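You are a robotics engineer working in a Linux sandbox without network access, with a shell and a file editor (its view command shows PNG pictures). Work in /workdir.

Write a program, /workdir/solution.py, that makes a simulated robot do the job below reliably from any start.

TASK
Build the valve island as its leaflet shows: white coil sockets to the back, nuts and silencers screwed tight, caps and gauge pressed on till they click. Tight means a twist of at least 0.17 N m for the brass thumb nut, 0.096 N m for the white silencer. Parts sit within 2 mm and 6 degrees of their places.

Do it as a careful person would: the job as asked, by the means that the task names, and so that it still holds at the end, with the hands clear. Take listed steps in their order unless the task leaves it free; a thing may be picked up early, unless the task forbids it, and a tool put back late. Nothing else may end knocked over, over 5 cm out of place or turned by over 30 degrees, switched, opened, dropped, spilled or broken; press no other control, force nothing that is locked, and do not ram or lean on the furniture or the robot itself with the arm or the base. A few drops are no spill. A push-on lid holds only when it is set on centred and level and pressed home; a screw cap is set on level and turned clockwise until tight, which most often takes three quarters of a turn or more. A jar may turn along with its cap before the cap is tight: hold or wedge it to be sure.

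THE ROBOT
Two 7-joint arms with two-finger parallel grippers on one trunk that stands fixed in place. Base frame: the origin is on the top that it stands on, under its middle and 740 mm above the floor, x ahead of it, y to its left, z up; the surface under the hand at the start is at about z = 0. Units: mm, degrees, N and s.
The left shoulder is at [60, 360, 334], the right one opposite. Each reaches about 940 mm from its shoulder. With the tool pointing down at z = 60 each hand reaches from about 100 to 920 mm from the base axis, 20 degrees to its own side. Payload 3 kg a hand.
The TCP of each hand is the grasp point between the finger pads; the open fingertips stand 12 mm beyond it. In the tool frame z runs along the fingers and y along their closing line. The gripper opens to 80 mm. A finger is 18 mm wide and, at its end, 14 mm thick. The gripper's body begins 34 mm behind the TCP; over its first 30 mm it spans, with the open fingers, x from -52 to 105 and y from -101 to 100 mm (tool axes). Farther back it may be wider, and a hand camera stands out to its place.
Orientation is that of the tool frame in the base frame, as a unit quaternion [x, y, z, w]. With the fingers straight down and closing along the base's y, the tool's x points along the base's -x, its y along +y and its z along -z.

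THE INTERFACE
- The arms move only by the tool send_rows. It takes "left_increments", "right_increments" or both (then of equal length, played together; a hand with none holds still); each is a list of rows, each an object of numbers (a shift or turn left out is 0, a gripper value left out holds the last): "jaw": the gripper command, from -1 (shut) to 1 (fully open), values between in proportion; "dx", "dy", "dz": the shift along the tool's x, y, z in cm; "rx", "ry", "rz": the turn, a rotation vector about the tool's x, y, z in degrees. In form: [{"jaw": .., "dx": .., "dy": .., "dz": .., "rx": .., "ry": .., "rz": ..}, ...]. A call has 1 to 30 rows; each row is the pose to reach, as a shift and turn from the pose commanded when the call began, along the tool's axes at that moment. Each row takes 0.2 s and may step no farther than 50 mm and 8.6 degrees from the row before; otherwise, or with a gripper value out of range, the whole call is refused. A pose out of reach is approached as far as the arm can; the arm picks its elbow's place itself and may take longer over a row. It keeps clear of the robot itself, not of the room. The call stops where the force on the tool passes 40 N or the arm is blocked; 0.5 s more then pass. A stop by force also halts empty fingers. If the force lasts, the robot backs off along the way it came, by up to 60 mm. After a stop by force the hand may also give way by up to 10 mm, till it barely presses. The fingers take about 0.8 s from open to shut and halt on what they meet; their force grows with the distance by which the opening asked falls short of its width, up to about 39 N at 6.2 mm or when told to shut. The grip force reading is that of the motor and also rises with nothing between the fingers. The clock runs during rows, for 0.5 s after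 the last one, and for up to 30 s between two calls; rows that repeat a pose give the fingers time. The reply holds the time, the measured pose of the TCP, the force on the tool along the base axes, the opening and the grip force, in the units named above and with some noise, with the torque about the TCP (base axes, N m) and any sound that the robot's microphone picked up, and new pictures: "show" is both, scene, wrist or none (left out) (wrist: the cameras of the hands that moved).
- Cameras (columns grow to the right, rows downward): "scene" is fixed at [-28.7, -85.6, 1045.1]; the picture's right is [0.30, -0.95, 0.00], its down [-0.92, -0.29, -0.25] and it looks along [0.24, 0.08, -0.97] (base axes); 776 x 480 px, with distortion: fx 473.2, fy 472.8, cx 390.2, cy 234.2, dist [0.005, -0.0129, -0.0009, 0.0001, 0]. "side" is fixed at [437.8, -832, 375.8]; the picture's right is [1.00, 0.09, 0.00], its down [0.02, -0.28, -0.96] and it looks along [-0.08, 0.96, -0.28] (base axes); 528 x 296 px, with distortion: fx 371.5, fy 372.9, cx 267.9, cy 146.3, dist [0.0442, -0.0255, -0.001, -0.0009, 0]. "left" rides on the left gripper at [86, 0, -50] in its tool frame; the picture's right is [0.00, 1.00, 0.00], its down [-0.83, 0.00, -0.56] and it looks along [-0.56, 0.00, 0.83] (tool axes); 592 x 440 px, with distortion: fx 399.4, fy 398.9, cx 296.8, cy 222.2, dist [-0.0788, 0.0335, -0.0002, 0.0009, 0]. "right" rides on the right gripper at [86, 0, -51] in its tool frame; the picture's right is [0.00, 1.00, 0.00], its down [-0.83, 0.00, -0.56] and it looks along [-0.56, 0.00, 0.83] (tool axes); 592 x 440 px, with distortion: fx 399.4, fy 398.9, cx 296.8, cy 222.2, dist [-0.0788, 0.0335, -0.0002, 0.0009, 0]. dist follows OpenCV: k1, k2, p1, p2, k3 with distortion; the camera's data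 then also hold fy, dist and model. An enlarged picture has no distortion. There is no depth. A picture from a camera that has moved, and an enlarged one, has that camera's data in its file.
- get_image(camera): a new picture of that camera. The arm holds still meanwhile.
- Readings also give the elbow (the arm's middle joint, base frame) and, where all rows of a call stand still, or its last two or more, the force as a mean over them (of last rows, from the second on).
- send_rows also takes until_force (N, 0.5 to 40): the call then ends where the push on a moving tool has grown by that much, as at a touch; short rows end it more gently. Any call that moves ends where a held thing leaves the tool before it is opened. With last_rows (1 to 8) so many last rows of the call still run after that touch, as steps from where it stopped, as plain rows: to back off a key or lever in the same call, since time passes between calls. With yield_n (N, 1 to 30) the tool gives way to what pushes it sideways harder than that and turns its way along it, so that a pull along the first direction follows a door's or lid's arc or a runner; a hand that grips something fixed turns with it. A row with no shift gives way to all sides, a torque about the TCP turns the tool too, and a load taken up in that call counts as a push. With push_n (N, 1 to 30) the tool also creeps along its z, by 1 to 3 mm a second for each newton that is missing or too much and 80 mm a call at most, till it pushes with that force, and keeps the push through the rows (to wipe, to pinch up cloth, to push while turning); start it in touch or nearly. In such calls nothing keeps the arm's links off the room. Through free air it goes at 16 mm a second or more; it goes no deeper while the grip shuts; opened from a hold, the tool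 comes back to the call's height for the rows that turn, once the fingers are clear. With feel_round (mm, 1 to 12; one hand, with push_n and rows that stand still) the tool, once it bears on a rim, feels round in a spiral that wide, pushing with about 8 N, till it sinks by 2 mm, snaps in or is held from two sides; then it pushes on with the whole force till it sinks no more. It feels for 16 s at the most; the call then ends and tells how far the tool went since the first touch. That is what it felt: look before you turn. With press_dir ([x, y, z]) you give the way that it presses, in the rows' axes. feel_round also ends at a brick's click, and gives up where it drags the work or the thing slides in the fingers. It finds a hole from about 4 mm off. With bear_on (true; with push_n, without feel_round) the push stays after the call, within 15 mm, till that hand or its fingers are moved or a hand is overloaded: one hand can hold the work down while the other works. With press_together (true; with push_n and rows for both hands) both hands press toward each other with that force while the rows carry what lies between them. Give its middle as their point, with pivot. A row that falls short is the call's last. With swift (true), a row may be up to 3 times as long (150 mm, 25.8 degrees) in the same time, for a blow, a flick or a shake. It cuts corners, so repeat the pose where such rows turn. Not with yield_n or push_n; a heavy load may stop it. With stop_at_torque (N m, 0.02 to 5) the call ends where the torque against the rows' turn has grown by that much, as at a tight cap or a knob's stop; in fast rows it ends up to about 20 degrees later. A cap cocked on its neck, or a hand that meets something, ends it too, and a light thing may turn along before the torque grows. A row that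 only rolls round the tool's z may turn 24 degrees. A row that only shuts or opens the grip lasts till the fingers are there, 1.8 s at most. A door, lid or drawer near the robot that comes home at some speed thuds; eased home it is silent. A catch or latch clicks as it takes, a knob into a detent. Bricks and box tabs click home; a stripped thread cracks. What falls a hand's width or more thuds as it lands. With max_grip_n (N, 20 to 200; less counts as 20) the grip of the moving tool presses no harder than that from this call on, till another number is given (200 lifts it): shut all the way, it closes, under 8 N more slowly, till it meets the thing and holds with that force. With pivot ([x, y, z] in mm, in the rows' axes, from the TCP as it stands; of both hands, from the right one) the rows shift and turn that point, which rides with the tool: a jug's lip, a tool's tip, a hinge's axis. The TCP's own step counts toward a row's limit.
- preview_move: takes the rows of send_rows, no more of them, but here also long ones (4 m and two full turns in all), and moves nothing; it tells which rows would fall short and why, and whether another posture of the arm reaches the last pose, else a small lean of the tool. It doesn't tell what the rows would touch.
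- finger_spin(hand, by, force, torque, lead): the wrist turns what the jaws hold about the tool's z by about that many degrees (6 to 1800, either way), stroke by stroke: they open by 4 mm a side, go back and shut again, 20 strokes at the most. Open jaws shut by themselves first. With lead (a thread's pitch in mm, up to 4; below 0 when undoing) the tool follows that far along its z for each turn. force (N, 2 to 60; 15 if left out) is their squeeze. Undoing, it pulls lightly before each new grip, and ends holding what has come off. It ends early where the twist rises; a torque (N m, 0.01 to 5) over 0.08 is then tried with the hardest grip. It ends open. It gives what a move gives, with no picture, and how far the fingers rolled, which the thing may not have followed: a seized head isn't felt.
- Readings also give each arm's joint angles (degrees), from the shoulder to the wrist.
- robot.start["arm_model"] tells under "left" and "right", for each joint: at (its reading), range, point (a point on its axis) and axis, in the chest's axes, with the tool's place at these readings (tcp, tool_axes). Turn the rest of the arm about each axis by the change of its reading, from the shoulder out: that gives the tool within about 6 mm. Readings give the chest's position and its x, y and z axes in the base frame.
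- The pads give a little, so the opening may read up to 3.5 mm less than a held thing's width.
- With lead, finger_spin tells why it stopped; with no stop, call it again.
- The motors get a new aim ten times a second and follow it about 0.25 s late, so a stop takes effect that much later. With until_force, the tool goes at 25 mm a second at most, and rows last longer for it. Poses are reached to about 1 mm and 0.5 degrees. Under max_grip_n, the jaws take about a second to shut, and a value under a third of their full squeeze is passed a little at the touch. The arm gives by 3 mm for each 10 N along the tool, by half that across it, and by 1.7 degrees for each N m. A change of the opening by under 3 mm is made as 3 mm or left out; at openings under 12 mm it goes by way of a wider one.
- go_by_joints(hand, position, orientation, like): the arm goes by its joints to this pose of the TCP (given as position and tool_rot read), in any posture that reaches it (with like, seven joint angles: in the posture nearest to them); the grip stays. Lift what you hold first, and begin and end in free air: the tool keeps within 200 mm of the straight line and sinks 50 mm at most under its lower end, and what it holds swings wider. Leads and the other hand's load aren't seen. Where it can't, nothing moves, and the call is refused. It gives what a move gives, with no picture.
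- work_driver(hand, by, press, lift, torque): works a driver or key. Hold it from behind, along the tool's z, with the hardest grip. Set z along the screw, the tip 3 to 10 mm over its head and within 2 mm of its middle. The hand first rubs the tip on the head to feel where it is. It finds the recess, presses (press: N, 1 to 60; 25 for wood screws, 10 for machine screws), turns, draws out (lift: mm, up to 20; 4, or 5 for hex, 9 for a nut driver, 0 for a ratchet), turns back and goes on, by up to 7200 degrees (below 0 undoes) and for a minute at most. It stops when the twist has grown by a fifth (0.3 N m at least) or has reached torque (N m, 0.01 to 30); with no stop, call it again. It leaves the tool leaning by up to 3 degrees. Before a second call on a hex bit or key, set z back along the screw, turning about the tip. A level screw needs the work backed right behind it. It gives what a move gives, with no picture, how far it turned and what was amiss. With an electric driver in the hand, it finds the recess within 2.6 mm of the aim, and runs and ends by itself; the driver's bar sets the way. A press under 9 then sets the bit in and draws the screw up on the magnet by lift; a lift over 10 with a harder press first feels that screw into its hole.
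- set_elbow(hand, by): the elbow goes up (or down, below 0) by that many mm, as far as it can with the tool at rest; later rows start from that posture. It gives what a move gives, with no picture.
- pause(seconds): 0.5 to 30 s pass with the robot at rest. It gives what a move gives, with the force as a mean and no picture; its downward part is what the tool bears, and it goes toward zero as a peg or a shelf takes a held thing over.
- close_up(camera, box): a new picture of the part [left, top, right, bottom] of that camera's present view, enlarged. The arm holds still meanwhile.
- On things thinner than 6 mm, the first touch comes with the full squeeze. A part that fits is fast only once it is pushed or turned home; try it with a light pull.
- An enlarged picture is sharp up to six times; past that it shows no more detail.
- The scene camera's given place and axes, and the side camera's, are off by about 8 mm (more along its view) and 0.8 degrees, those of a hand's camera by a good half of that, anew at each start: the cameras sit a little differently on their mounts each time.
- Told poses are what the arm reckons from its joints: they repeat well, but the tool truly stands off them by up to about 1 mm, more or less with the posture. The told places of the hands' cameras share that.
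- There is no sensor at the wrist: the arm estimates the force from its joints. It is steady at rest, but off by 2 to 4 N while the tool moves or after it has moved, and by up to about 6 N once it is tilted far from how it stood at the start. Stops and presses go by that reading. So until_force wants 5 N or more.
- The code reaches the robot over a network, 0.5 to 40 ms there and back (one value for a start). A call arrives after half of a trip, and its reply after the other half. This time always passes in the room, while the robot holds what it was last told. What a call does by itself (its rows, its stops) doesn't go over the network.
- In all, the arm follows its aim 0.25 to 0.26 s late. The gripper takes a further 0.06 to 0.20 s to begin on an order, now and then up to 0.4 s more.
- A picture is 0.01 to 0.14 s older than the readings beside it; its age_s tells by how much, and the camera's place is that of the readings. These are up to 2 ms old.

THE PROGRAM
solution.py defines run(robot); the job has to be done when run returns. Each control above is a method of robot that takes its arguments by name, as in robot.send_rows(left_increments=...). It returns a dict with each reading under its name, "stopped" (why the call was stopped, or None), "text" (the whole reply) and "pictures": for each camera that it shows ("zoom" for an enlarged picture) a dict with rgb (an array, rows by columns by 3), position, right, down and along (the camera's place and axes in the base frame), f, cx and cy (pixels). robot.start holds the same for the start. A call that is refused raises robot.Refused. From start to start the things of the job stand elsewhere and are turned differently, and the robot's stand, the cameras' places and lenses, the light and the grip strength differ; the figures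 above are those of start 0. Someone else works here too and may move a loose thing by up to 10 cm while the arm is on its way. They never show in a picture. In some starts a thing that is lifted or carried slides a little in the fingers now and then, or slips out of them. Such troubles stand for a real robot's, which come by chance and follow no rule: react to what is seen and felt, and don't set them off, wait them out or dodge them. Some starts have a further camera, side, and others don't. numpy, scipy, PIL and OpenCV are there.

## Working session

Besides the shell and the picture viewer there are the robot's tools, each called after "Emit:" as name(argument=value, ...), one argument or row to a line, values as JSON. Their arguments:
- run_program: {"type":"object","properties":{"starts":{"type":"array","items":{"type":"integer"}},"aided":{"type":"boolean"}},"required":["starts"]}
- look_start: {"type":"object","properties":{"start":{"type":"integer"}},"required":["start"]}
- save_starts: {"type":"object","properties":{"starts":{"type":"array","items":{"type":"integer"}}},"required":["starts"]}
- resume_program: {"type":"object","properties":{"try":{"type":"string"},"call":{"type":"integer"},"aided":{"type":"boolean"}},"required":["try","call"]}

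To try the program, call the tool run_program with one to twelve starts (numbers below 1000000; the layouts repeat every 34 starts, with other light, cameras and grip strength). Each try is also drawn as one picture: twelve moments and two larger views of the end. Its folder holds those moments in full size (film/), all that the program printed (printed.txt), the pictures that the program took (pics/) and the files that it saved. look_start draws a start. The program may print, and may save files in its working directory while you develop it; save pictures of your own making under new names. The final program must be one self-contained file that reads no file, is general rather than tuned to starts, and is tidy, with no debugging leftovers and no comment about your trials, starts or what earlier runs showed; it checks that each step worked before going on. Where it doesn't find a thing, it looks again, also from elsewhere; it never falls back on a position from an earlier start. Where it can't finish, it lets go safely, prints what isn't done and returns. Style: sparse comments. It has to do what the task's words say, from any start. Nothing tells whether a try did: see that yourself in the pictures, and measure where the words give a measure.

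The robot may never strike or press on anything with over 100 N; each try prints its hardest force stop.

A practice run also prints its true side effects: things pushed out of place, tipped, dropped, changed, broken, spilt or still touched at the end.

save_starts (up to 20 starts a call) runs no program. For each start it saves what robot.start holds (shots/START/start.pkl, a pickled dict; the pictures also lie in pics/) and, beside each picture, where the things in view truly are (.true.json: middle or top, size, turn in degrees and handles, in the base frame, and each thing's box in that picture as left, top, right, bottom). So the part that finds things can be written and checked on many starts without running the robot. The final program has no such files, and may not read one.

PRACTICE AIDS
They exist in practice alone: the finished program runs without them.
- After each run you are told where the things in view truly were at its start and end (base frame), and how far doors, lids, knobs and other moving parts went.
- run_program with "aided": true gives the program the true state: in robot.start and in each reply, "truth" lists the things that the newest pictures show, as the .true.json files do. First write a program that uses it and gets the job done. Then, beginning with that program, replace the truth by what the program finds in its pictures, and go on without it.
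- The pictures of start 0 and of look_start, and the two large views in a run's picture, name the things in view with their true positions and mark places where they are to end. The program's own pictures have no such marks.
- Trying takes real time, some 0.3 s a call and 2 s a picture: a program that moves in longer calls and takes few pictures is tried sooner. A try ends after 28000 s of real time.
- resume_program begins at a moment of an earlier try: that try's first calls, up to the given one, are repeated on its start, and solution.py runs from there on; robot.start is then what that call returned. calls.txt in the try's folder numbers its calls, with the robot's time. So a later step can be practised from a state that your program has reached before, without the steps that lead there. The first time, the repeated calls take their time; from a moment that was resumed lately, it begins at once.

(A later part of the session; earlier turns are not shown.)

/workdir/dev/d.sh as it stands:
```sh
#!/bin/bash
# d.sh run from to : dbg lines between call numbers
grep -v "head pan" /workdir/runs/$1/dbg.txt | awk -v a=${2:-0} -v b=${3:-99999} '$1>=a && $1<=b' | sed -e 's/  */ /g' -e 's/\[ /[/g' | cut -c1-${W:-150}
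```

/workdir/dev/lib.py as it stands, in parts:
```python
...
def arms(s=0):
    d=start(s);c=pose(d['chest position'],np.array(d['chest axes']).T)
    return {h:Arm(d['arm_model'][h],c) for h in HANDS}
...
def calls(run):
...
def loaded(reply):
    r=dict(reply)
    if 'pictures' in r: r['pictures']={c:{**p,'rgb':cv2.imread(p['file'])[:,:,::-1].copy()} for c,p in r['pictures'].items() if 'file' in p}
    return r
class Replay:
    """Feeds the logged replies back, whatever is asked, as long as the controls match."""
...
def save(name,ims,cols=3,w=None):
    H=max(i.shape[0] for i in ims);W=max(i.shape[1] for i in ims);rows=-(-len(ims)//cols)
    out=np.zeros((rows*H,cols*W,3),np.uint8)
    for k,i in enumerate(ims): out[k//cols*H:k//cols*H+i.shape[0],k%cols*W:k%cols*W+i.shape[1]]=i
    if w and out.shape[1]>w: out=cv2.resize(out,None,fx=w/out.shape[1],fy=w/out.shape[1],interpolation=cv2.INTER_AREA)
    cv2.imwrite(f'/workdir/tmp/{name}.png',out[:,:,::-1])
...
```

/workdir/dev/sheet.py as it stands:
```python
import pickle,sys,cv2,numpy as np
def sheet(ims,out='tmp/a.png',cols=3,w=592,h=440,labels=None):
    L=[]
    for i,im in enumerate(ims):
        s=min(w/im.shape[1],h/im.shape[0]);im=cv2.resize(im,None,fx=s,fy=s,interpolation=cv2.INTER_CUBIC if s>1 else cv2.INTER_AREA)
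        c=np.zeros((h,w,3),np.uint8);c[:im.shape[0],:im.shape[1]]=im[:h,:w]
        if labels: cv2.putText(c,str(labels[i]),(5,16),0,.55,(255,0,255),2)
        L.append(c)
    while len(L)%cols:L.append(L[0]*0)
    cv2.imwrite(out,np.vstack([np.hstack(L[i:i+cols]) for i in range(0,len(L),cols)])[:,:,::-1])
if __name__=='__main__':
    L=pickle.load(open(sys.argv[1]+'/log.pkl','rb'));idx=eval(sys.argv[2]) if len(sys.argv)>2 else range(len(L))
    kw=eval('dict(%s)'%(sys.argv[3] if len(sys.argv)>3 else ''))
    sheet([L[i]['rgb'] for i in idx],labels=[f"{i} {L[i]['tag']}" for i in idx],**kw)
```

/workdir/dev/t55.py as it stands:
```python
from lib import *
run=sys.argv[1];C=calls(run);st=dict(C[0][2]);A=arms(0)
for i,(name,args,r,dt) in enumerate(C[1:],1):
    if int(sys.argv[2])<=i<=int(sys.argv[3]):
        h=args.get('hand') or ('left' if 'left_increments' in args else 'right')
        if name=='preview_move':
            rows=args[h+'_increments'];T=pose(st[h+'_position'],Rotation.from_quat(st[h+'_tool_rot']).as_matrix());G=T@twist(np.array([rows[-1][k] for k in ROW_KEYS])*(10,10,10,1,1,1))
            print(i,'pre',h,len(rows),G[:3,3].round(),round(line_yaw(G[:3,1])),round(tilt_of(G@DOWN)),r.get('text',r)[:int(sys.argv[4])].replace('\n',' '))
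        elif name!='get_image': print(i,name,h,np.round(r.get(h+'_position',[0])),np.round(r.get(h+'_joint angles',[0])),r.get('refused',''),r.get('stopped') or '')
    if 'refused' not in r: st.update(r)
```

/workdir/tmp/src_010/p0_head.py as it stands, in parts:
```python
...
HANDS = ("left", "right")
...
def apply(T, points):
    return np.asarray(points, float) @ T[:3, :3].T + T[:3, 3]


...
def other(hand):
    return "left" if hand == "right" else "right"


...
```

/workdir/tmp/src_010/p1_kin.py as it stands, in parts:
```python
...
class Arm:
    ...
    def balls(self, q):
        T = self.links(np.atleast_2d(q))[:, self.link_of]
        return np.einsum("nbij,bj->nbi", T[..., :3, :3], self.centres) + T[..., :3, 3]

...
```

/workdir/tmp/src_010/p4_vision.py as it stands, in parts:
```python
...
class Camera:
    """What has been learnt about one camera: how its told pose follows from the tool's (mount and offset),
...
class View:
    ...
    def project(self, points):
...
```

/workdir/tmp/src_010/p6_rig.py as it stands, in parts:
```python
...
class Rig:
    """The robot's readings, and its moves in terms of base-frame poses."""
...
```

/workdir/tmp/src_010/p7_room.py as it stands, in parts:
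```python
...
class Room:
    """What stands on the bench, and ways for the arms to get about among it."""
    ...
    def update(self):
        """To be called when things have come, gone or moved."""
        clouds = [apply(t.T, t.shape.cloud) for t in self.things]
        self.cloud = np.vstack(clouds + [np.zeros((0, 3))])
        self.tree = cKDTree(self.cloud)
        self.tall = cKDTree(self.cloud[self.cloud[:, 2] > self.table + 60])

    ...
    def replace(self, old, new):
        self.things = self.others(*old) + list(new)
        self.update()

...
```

```bash
cd /workdir/dev; W=200 ./d.sh 010_start43 0 2000 | grep -A400 "STEP block" | grep -v "drift\|confirm\|denied\|finger_spin\|go_by_joints was" | cut -c1-190 | awk '/STEP blue/{p=1} /STEP coil/{p=0} !p' | head -100
```

```text
140 STEP block t 260.1
149 plan right at [64. 192. 16.] tilt 0 slant 10 10 w 22 36 lift 0.0 0.0 cost 20.06 to manifold 
152 declined right [65. 147. 143.] [51. 12. 36. 142. -25. 21. 34.] [55.]
155 declined right [65. 147. 183.] [33. 6. 55. 142. -18. 26. 28.] [55.]
156 declined right [65. 147. 143.] [51. 12. 36. 142. -25. 21. 34.] [55.]
158 declined right [65. 147. 183.] [33. 6. 55. 142. -18. 26. 28.] [55.]
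159 declined right [65. 147. 143.] [51. 12. 36. 142. -25. 21. 34.] [55.]
159 TROUBLE the robot declines all ways for the arm
162 plan left at [64. 192. 16.] tilt 0 slant 0 0 w 22 36 lift 0.0 0.0 cost 22.7 to manifold 
167 TROUBLE the arm cannot go down there
178 plan left at [64. 192. 16.] tilt 0 slant 30 30 w 22 36 lift 2.0 0.0 cost 33.74 to manifold 
179 TROUBLE there is no free way for the arm
188 plan left at [64. 192. 16.] tilt 0 slant 30 30 w 22 36 lift 0.0 0.0 cost 37.03 to manifold 
189 TROUBLE there is no free way for the arm
197 plan right at [64. 192. 16.] tilt 0 slant 20 20 w 22 36 lift 0.0 0.0 cost 40.57 to manifold 
203 TROUBLE the block is not where it was
204 search block [63.93 192.44 16.02]
212 inspect [64. 192. 15.] 0.59
212 found [144. 177. 16.] 0 0.59
216 plan left at [144. 177. 16.] tilt 0 slant 10 10 w 22 27 lift 1.0 0.0 cost 34.82 to manifold 
227 declined left [326. -52. 219.] [31. -4. 19. 150. -65. 5. -32.] [130.]
228 declined left [377. -53. 309.] [49. -12. 1. 145. -67. 17. -29.] [151.]
229 declined left [425. -65. 281.] [21. -3. 26. 138. -69. 16. -32.] [181.]
230 declined left [505. 155. 375.] [3. -26. 19. 149. -96. 14. 32.] [130.]
231 declined left [546. 271. 445.] [-5. -31. 15. 147. -94. 21. 32.] [140.]
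231 TROUBLE the robot declines all ways for the arm
243 plan left at [145. 177. 16.] tilt 0 slant 10 10 w 22 27 lift 0.0 0.0 cost 37.56 to manifold 
254 declined left [261. -52. 201.] [50. -4. 3. 153. -81. -0. 73.] [113.]
255 declined left [319. -68. 295.] [57. -13. -3. 148. -82. 13. 73.] [134.]
256 declined left [310. -62. 223.] [42. -4. 9. 148. -80. 3. 70.] [134.]
266 in_hand [-1.65 -0.08 2.18 0.12 2.97 0.23] 0.89 op [21.8, 80.0]
268 peck -0.03
271 verify [0.08 0.7 0. 0.16 -0.16 -0.03] 0.92
593 STEP coil t 1183.2
600 plan left at [297. -381. 14.] tilt 0 slant 0 0 w 33 47 lift 0.0 0.0 cost 8.84 to manifold 
617 in_hand [-0.01 0.01 -0.16 0.1 -0.19 -0.08] 0.82 op [32.5, 22.6]
619 peck -0.07
622 verify [0.01 -0.2 0. -0.4 0.24 0.44] 0.68
622 STEP coil t 1222.4
622 plan right at [419. -11. 14.] tilt 0 slant 10 10 w 22 36 lift 0.0 0.0 cost 13.7 to (array([200., 160., 0.]), 0, 0) 
641 plan right at [200. 160. 14.] tilt 0 slant 0 0 w 33 47 lift 0.0 0.0 cost 7.2 to manifold 
655 in_hand [-0.88 -0.02 0.71 0.13 0.08 0.15] 0.79 op [46.6, 32.5]
657 peck -0.12
660 verify [-0.05 0.07 0. -0.15 0.38 0.74] 0.58
660 STEP coil t 1300.1
660 plan left at [249. -308. 7.] tilt 0 slant 10 10 w 18 32 lift 1.0 0.0 cost 14.08 to (array([400., -40., 0.]), 0, 0) 
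678 plan left at [415. -329. 27.] tilt 0 slant 10 10 w 18 32 lift 0.0 0.0 cost 7.9 to holder 
692 in_hand [0.06 0.05 -0.05 -0.03 0.02 -0.01] 0.37 op [16.9, 46.6]
695 stop 6.4
695 peck 5.9
696 > send_rows {'the left tool went since the first touch': '[0.5, 1.7, -3.2]'}
696 # send_rows [317.74 119.74 17.81] op 16.9 
703 TROUBLE the silencer did not stay in its place
703 search silencer [412.6 -389.44 27.02]
713 inspect [413. -389. 15.] None
716 changes [66. -56. 12.] [31. 187. 12.] [161. 180. 12.] [408. -414. 12.]
730 inspect [66. -56. 12.] None
733 inspect [31. 187. 12.] None
733 TROUBLE there is no free way for the arm
733 TROUBLE there is no free way for the arm
733 TROUBLE there is no free way for the arm
733 TROUBLE there is no free way for the arm
733 inspect [161. 180. 12.] None
733 TROUBLE there is no free way for the arm
733 TROUBLE there is no free way for the arm
733 TROUBLE there is no free way for the arm
733 TROUBLE there is no free way for the arm
733 inspect [408. -414. 12.] None
733 TROUBLE there is no free way for the arm
733 TROUBLE there is no free way for the arm
742 inspect [413. -375. 35.] None
749 inspect [267. -165. 37.] None
761 inspect [194. -77. 9.] None
770 inspect [257. -22. 48.] None
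786 inspect [435. 305. 20.] None
797 inspect [258. -61. 48.] None
801 inspect [258. -125. 48.] None
810 inspect [419. -303. 24.] None
810 found None
810 STEP cap t 1653.5
844 plan left at [149. -11. 7.] tilt 0 slant 0 0 w 18 32 lift 0.0 0.0 cost 6.01 to manifold 
858 in_hand [0.18 -0.09 0.13 -0.03 0.13 -0. ] 0.72 op [17.1, 79.6]
862 stop 5.4
862 peck 1.4
863 > send_rows {'heard': 'snap'}
863 # send_rows 22 [-51.43 13.68 78.31] op 17.1 snap
866 verify [0.16 -0.23 0. 0.04 0.38 0. ] 0.85
866 STEP cap t 1707.9
903 plan left at [400. -40. 7.] tilt 0 slant 10 10 w 18 32 lift 1.0 0.0 cost 8.73 to manifold 
917 in_hand [0.52 -0.1 0.33 -0.03 0.15 -0. ] 0.77 op [17.1, 79.6]
920 stop 5.14
920 peck 1.14
921 > send_rows {'heard': 'snap'}
921 # send_rows 22 [-15.01 15.08 78.56] op 17.1 snap
924 verify [-0.05 -0. 0.69 -0.17 -0.56 -0. ] 0.82
924 STEP silencer t 1755.8
925 plan right at [416. 72. 9.] tilt 90 slant 10 80 w 18 32 lift 5.0 0.0 cost 26.35 to manifold 
945 in_hand [0. 0. 0. 0. 0. 0.] 0.26 op [32.1, 16.3]
947 peck -0.54
950 verify [-0.39 0.19 0. 0.09 -0.28 -0. ] 0.58
```

```bash
cd /workdir/dev; cat > t57.py <<'E'
from lib import *
rows=[]
for run in sorted(os.path.basename(d) for d in glob.glob('/workdir/runs/010_*')+glob.glob('/workdir/runs/009_*')):
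    C=calls(run);rig=Rig(Replay(run));room=Room(rig);st=dict(C[0][2])
    for i,(name,args,r,dt) in enumerate(C[1:],1):
        if name=='go_by_joints':
            h=args['hand'];a=np.array(st[h+'_joint angles']);b=np.array(args['like']);o=np.array(st[other(h)+'_joint angles'])
            rows.append((run,i,h,a,b,o,r.get('refused'),None if 'refused' in r else np.array(r[h+'_joint angles']),None if 'refused' in r else r['time_s']-st['time_s'],st[h+'_opening']))
        if 'refused' not in r: st.update(r)
pickle.dump(rows,open('/workdir/tmp/swings.pkl','wb'))
from collections import Counter
print(len(rows),Counter(r[6] for r in rows))
E
timeout 500 python3 -u t57.py; python3 t55.py 010_start43 505 510 330 | cut -c1-250;python3 t55.py 010_start43 1312 1317 330 | cut -c1-250; python3 t55.py 010_start35 152 163 330 | cut -c1-290
```

```text
5231 Counter({None: 5003, 'it found no way there; nothing moved': 228})
505 send_rows left [279.  18. 120.] [ -16.    6.   71.  155.  -14.   24. -141.]  
506 send_rows left [278.  18. 120.] [ -16.    6.   71.  155.  -13.   24. -141.]  
507 send_rows left [278.  18. 102.] [  -7.   11.   60.  154.  -26.   22. -132.]  stopped in row 15 (left hand): the force on the tool passed its limit at 40 N (the readings are from after the stop); the commanded pose is now the measured one
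508 send_rows left [278.  18. 101.] [  -7.   11.   59.  154.  -27.   22. -132.]  stopped in row 1 (left hand): the force on the tool passed its limit at 40 N (the readings are from after the stop); the commanded pose is now the measured one
509 send_rows left [278.  18. 101.] [  -7.   11.   59.  154.  -27.   22. -132.]  
510 send_rows left [279.  18.  88.] [  -2.   14.   53.  153.  -33.   21. -127.]  
1312 go_by_joints right [ 421. -515.  741.] [ -4.  -8. -16.  62.  -2. 126. -21.]  
1313 go_by_joints right [ 319. -471.  620.] [ -6. -42.  -9. 112.  -6. 109. -60.]  
1314 go_by_joints right [ 552. -428.  441.] [-12. -11.   4. 115.   0.  77. -78.]  
1315 go_by_joints right [ 628. -394.  284.] [-13.   7.   8. 117.   5.  57. -91.]  stopped (right hand): the force on the tool passed its limit at 40 N (the readings are from after the stop); the commanded pose is now the measured one
1316 send_rows right [ 628. -394.  284.] [-13.   7.   8. 116.   5.  58. -91.]  
1317 go_by_joints right [ 586. -366.  144.] [-38.  15.  35. 138.  24.  23. -86.]  
152 pre right 1 [231. 403.  23.] -165 10 right hand would fall short: row 1 (row 1: the arm would meet the robot's body; short by 434.0 mm and 68.0 degrees; another posture of the arm reaches the last pose)
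153 pre right 1 [231. 403. 144.] -165 10 right hand would fall short: row 1 (row 1: the arm would meet the robot's body; short by 406.0 mm and 67.0 degrees; another posture of the arm reaches the last pose)
154 send_rows right [ 320. -470.  620.] [ -5. -42.  -9. 112.  -6. 109. -14.]  
155 go_by_joints right [ 556. -230.  581.] [ 15.  -5.   4.  88.  -9.  98. -48.]  
156 go_by_joints right [551. 155. 404.] [ 42.  32.  10.  64. -13.  86. -82.]  
157 go_by_joints right [275. 412. 142.] [  67.   67.   18.   41.  -18.   73. -115.]  
158 pre right 8 [231. 402.  23.] -165 0 every row is in reach
159 send_rows right [266. 410. 134.] [  65.   69.   26.   41.  -25.   75. -114.]  stopped in row 2 (right hand): the arm was blocked; the commanded pose is now the measured one
161 send_rows right [263. 409. 128.] [  60.   71.   37.   42.  -36.   76. -110.]  stopped in row 3 (left hand): the arm was blocked (arm near the other arm); the commanded pose is now the measured one
162 send_rows right [263. 409. 142.] [  60.   70.   37.   42.  -36.   77. -110.]  
163 go_by_joints right [525. 173. 390.] [ 38.  33.  23.  65. -27.  88. -78.]  
```

```bash
cd /workdir/dev; cat > t58.py <<'E'
from lib import *
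C=calls('010_start35');rig=Rig(Replay('010_start35'));A=rig.arms
for i in (157,159,161):
    r=C[i][2];a,b=(A[h].balls(np.array(r[h+'_joint angles']))[0] for h in ('right','left'))
    D=np.linalg.norm(a[:,None]-b,axis=2)-A['right'].radii[:,None]-A['left'].radii;j,k=np.unravel_index(D.argmin(),D.shape)
    print(i,D.min().round(),A['right'].link_of[j],a[j].round(),A['left'].link_of[k],b[k].round(),np.round(r['left_joint angles']),r['left_wrist_force'],r['right_wrist_force'])
C=calls('010_start43');print({k:np.round(v) for k,v in C[1315][1].items() if k!='hand'},C[1315][2]['text'][-330:])
E
timeout 500 python3 -u t58.py; W=200 ./d.sh 010_start43 950 2000 | grep -v "drift\|confirm\|denied\|finger_spin\|go_by_joints was" | cut -c1-150 | uniq -f1
```

```text
157 81.0 4 [258. 326. 349.] 0 [ 66. 295. 334.] [ -6. -42.  -9. 112.  -6. 109. -14.] [0.9, 0.4, 0.3] [0.3, -0.7, 0.6]
159 78.0 4 [255. 327. 343.] 0 [ 66. 295. 334.] [ -6. -42.  -9. 112.  -6. 109. -14.] [0.7, 0.6, -0.1] [-2.4, -1.3, -0.7]
161 78.0 4 [256. 325. 336.] 0 [ 66. 295. 334.] [ -6. -42.  -9. 112.  -6. 109. -14.] [0.7, 0.8, -0.5] [-0.9, -1.1, 0.0]
{'position': array([ 647., -366.,  183.]), 'like': array([-18.,  19.,  16., 118.,   7.,  45., -98.]), 'orientation': array([ 1., -1., -0., -0.])} est position: [-0.0, -0.0, 334.1]
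chest axes: [[1.0, 0.0002, 0.0001], [-0.0002, 1.0, 0.0], [-0.0001, 0.0, 1.0]]
head pan, tilt: [-14.2, 66.3]
stops so far: 3, the hardest at 40 N
stopped (right hand): the force on the tool passed its limit at 40 N (the readings are from after the stop); the commanded pose is now the measured one
950 verify [-0.39 0.19 0. 0.09 -0.28 -0. ] 0.58
951 plan left at [270. -197. 44.] tilt 0 slant 0 0 w 18 32 lift 0.0 0.0 cost 4.3 to manifold INPLACE
1002 verify [-0.12 0.13 0.24 0.36 0.25 0. ] 0.58
1002 STEP silencer t 1996.8
1003 search silencer
1006 changes [66. -56. 12.] [31. 187. 12.] [161. 180. 12.] [410. -408. 12.]
1013 inspect [66. -56. 12.] None
1020 declined right [31. 149. 163.] [43. 16. 50. 132. -18. 43. 16.] [38.]
1022 declined right [31. 149. 203.] [42. 9. 51. 131. -9. 48. 10.] [37.]
1025 declined right [31. 149. 163.] [43. 16. 50. 132. -18. 43. 16.] [38.]
1027 declined right [31. 149. 203.] [42. 9. 51. 131. -9. 48. 10.] [37.]
1029 TROUBLE the robot declines all ways for the arm
1032 declined right [12. 154. 163.] [34. 22. 60. 131. -25. 44. 52.] [38.]
1048 TROUBLE the robot declines all ways for the arm
1049 declined right [50. 154. 163.] [44. 16. 48. 131. -20. 43. -14.] [27.]
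1052 declined right [50. 154. 203.] [45. 9. 47. 130. -12. 47. -20.] [25.]
1053 declined right [50. 154. 163.] [44. 16. 48. 131. -20. 43. -14.] [27.]
1056 declined right [50. 154. 203.] [45. 9. 47. 130. -12. 47. -20.] [25.]
1057 declined right [50. 154. 163.] [44. 16. 48. 131. -20. 43. -14.] [27.]
1057 TROUBLE the robot declines all ways for the arm
1057 TROUBLE there is no free way for the arm
1057 inspect [31. 187. 12.] None
1060 inspect [161. 180. 12.] None
1070 inspect [410. -408. 12.] 0.5
1070 found [411. -383. 36.] 14 0.5
1070 plan left at [411. -383. 36.] tilt 14 slant 10 24 w 18 32 lift 0.0 0.0 cost 9.44 to holder 
1076 TROUBLE the silencer is not where it was
1077 search silencer [410.58 -382.82 35.67]
1087 inspect [411. -383. 15.] None
1090 changes [66. -56. 12.] [32. 189. 12.] [161. 180. 12.] [268. -150. 12.]
1096 inspect [66. -56. 12.] None
1104 declined right [13. 156. 163.] [45. 17. 49. 131. -16. 42. 46.] [36.]
1110 TROUBLE there is no free way for the arm
1111 declined right [32. 151. 163.] [43. 17. 50. 131. -18. 43. 16.] [36.]
1113 declined right [32. 151. 203.] [44. 10. 50. 131. -10. 48. 10.] [35.]
1114 declined right [32. 151. 163.] [43. 17. 50. 131. -18. 43. 16.] [36.]
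1117 declined right [32. 151. 253.] [54. 2. 39. 128. -1. 54. 4.] [35.]
1118 declined right [32. 151. 163.] [43. 17. 50. 131. -18. 43. 16.] [36.]
1118 TROUBLE the robot declines all ways for the arm
1119 declined right [51. 156. 163.] [44. 16. 47. 131. -20. 43. -14.] [25.]
1121 declined right [51. 156. 203.] [46. 10. 46. 130. -12. 48. -20.] [23.]
1124 declined right [51. 156. 163.] [44. 16. 47. 131. -20. 43. -14.] [25.]
1126 declined right [51. 156. 203.] [46. 10. 46. 130. -12. 48. -20.] [23.]
1128 TROUBLE the robot declines all ways for the arm
1128 TROUBLE there is no free way for the arm
1128 inspect [32. 189. 12.] None
1130 inspect [161. 180. 12.] None
1137 inspect [268. -150. 12.] None
1147 inspect [265. -160. 37.] None
1153 inspect [408. -376. 35.] None
1161 inspect [324. -7. 37.] None
1167 inspect [257. -22. 48.] None
1175 inspect [270. 7. 37.] None
1190 inspect [435. 306. 20.] None
1199 inspect [514. -479. 9.] None
1208 inspect [258. -61. 48.] None
1214 inspect [410. -239. 24.] None
1214 found None
1214 search silencer
1216 changes [66. -56. 12.] [32. 190. 12.] [161. 180. 12.] [272. -148. 12.]
1222 inspect [66. -56. 12.] None
1230 declined right [13. 156. 163.] [45. 17. 49. 131. -16. 42. 46.] [36.]
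1236 TROUBLE there is no free way for the arm
1237 declined right [32. 151. 163.] [43. 17. 50. 131. -18. 43. 16.] [36.]
1243 inspect [32. 190. 12.] None
1248 inspect [161. 180. 12.] None
1255 inspect [272. -148. 12.] None
1260 inspect [436. 305. 20.] None
1273 inspect [279. -439. 20.] None
1273 inspect [659. -474. 9.] None
1284 inspect [413. -389. 35.] None
1291 inspect [54. -19. 9.] None
1308 inspect [265. -161. 37.] None
1308 found None
1308 STEP gauge t 2605.5
1308 plan right at [587. -363. 18.] tilt 0 slant 10 10 w 40 54 lift 0.0 0.0 cost 7.89 to manifold 
1315 > go_by_joints {'stopped': 'stopped (right hand): the force on the tool passed its limit at 40 N (', 'stopped (right hand)': 'the force on the to
1315 TROUBLE the arm was stopped on its way
1315 plan right at [587. -363. 18.] tilt 0 slant 20 20 w 40 54 lift 4.0 0.0 cost 14.31 to manifold 
1330 in_hand [-0.22 -0. -0.28 0.01 -0.12 0. ] 0.65 op [80.0, 38.4]
1333 stop 14.52
1336 stop 6.02
1336 peck 2.02
1337 > send_rows {'heard': 'snap'}
1337 # send_rows 22 [-128.39 0.28 26.47] op 38.4 snap
1340 verify [0.31 0.18 0.83 -0.18 -0.12 -0. ] 0.89
```

```bash
cd /workdir/dev; python3 - <<'E'
from lib import *
C=calls('010_start35')
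for i in (157,159,161): print(C[i][2]['text'].replace('\n',' | ')[:1100],'\n')
print(C[159][1])
E
grep -n "^15[6-9] \|^16[0-2] " ../runs/010_start35/calls.txt | cut -c1-200
```

```text
time_s: 274.4 | left_position: [320.0, 470.5, 620.0] | left_tool_rot: [-0.001, 1.0, 0.0, 0.0] | left_wrist_force: [0.9, 0.4, 0.3] | left_wrist_torque: [-0.07, 0.03, 0.1] | left_opening: 80.0 | left_gripper_force: 0.0 | left_joint angles: [-5.7, -41.6, -8.7, 112.2, -6.1, 109.0, -14.1] | left_elbow: [-89.0, 358.0, 623.9] | right_position: [274.6, 412.3, 142.2] | right_tool_rot: [0.992, 0.127, 0.002, 0.0] | right_wrist_force: [0.3, -0.7, 0.6] | right_wrist_torque: [0.0, 0.01, 0.06] | right_opening: 36.5 | right_gripper_force: 0.1 | right_joint angles: [67.1, 67.3, 18.0, 41.1, -17.5, 73.3, -115.2] | right_elbow: [160.8, -53.0, 383.0] | chest position: [-0.1, 0.0, 333.9] | chest axes: [[1.0, 0.0002, 0.0], [-0.0002, 1.0, 0.0], [0.0, 0.0, 1.0]] 

time_s: 276.5 | left_position: [320.3, 470.2, 620.0] | left_tool_rot: [-0.001, 1.0, 0.0, 0.0] | left_wrist_force: [0.7, 0.6, -0.1] | left_wrist_torque: [-0.14, -0.08, 0.01] | left_opening: 80.0 | left_gripper_force: 0.1 | left_joint angles: [-5.7, -41.6, -8.7, 112.2, -6.1, 109.0, -14.1] | left_elbow: [-89.0, 358.1, 624.9] | right_position: [266.3, 410.2, 133.9] | right_tool_rot: [0.991, 0.134, -0.004, 0.008] | right_wrist_force: [-2.4, -1.3, -0.7] | right_wrist_torque: [0.09, -0.14, 0.06] | right_opening: 36.5 | right_gripper_force: 0.2 | right_joint angles: [64.7, 69.0, 25.6, 40.7, -24.7, 74.9, -113.6] | right_elbow: [165.1, -54.2, 378.0] | right joints allow a turn about the tool's z of: [10.0, -100.0] | the right forearm leant on something, up to 27 N | chest position: [-0.0, 0.0, 333.9] | chest axes: [[1.0, 0.0, 0.0], [0.0, 1.0, 0.0], [0.0, 0.0, 1.0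]] | stops so far: 1 | stopped in row 2 (right hand): the arm was blocked; the commanded pose is now the measured one 

time_s: 278.6 | left_position: [320.3, 470.2, 620.0] | left_tool_rot: [-0.001, 1.0, 0.0, 0.0] | left_wrist_force: [0.7, 0.8, -0.5] | left_wrist_torque: [-0.16, -0.08, -0.03] | left_opening: 80.0 | left_gripper_force: 0.2 | left_joint angles: [-5.7, -41.6, -8.7, 112.2, -6.1, 109.0, -14.1] | left_elbow: [-89.0, 358.1, 624.9] | right_position: [263.1, 409.0, 127.6] | right_tool_rot: [0.991, 0.134, -0.004, 0.008] | right_wrist_force: [-0.9, -1.1, 0.0] | right_wrist_torque: [-0.01, -0.13, 0.15] | right_opening: 36.5 | right_gripper_force: 0.0 | right_joint angles: [60.3, 71.1, 37.3, 42.2, -36.1, 75.7, -110.3] | right_elbow: [175.9, -57.1, 373.8] | right joints allow a turn about the tool's z of: [20.0, -100.0] | the right forearm leant on something, up to 7 N | chest position: [-0.0, 0.0, 333.9] | chest axes: [[1.0, 0.0, 0.0], [0.0, 1.0, 0.0], [0.0, 0.0, 1.0]] | stops so far: 2 | stopped in row 3 (left hand): the arm was blocked (arm near the other arm); the commanded pose is now the measured one 

{'right_increments': [{'dx': -1.123605006599604, 'dy': -0.027464162966640518, 'dz': 1.1007884022267067, 'rx': 0.004394274277656203, 'ry': -0.0685793279026834, 'rz': -0.01497471289448114}, {'dx': -2.247210013199208, 'dy': -0.054928325933281036, 'dz': 2.2015768044534134, 'rx': 0.008788548555312406, 'ry': -0.1371586558053668, 'rz': -0.02994942578896228}, {'dx': -3.370815019798812, 'dy': -0.08239248889992155, 'dz': 3.3023652066801206, 'rx': 0.013182822832968608, 'ry': -0.2057379837080502, 'rz': -0.044924138683443415}, {'dx': -4.494420026398416, 'dy': -0.10985665186656207, 'dz': 4.403153608906827, 'rx': 0.01757709711062481, 'ry': -0.2743173116107336, 'rz': -0.05989885157792456}]}
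156:156 272.7 s go_by_joints
157:157 274.4 s go_by_joints
158:158 274.5 s preview_move
159:159 276.5 s send_rows
160:160 276.5 s get_image
161:161 278.6 s send_rows
162:162 279.8 s send_rows
```

View /workdir/runs/010_start35/film/04_276s.png

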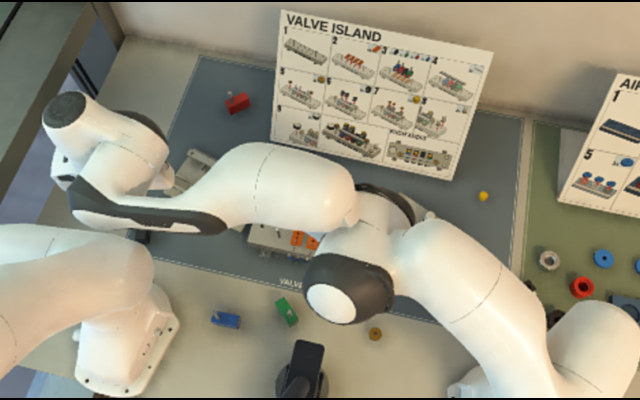

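```bash
cd /workdir/dev; rm -f ../tmp/a.png; cat > t59.py <<'E'
from lib import *
def over(run,film,n):
    C=calls(run);rig=Rig(Replay(run));v=View(loaded(C[0][2])['pictures']['scene'],Camera());im=cv2.imread(film)[:,:,::-1];im=cv2.resize(im[2:398],(1552,960)).copy();r=C[n][2]
    for h in HANDS:
        a=rig.arms[h];b=a.balls(np.array(r[h+'_joint angles']))[0]
        for p,R,l in zip(b,a.radii,a.link_of):
            if l<6 or R>40: cv2.circle(im,tuple((2*v.project(p)).astype(int).tolist()),int(2*R*v.focal[0]/apply(v.back,p)[2]),[(255,0,0),(0,160,0),(0,0,255),(200,120,0),(255,0,255),(0,180,180),(0,0,0)][l],1)
    return im
save('a',[over('010_start35','/workdir/runs/010_start35/film/04_276s.png',159)],1)
E
timeout 500 python3 -u t59.py
```

```text
(no output)
```

```bash
cd /workdir; wc -l src/*.py; ls runs | tail -20
```

```text
    89 src/p0_head.py
   138 src/p1_kin.py
   123 src/p2_shapes.py
   107 src/p3_parts.py
   307 src/p4_vision.py
   240 src/p5_find.py
   115 src/p6_rig.py
   236 src/p7_room.py
   206 src/p8_survey.py
   275 src/p9_finder.py
   340 src/pa_plan.py
   260 src/pb_work.py
   147 src/pc_job.py
  2583 total
009_start17
009_start2
009_start27
009_start3
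009_start4
009_start6
009_start7
009_start9
010_start34
010_start35
010_start36
010_start37
010_start38
010_start40
010_start41
010_start43
010_start46
010_start50
010_start51
010_start61
```

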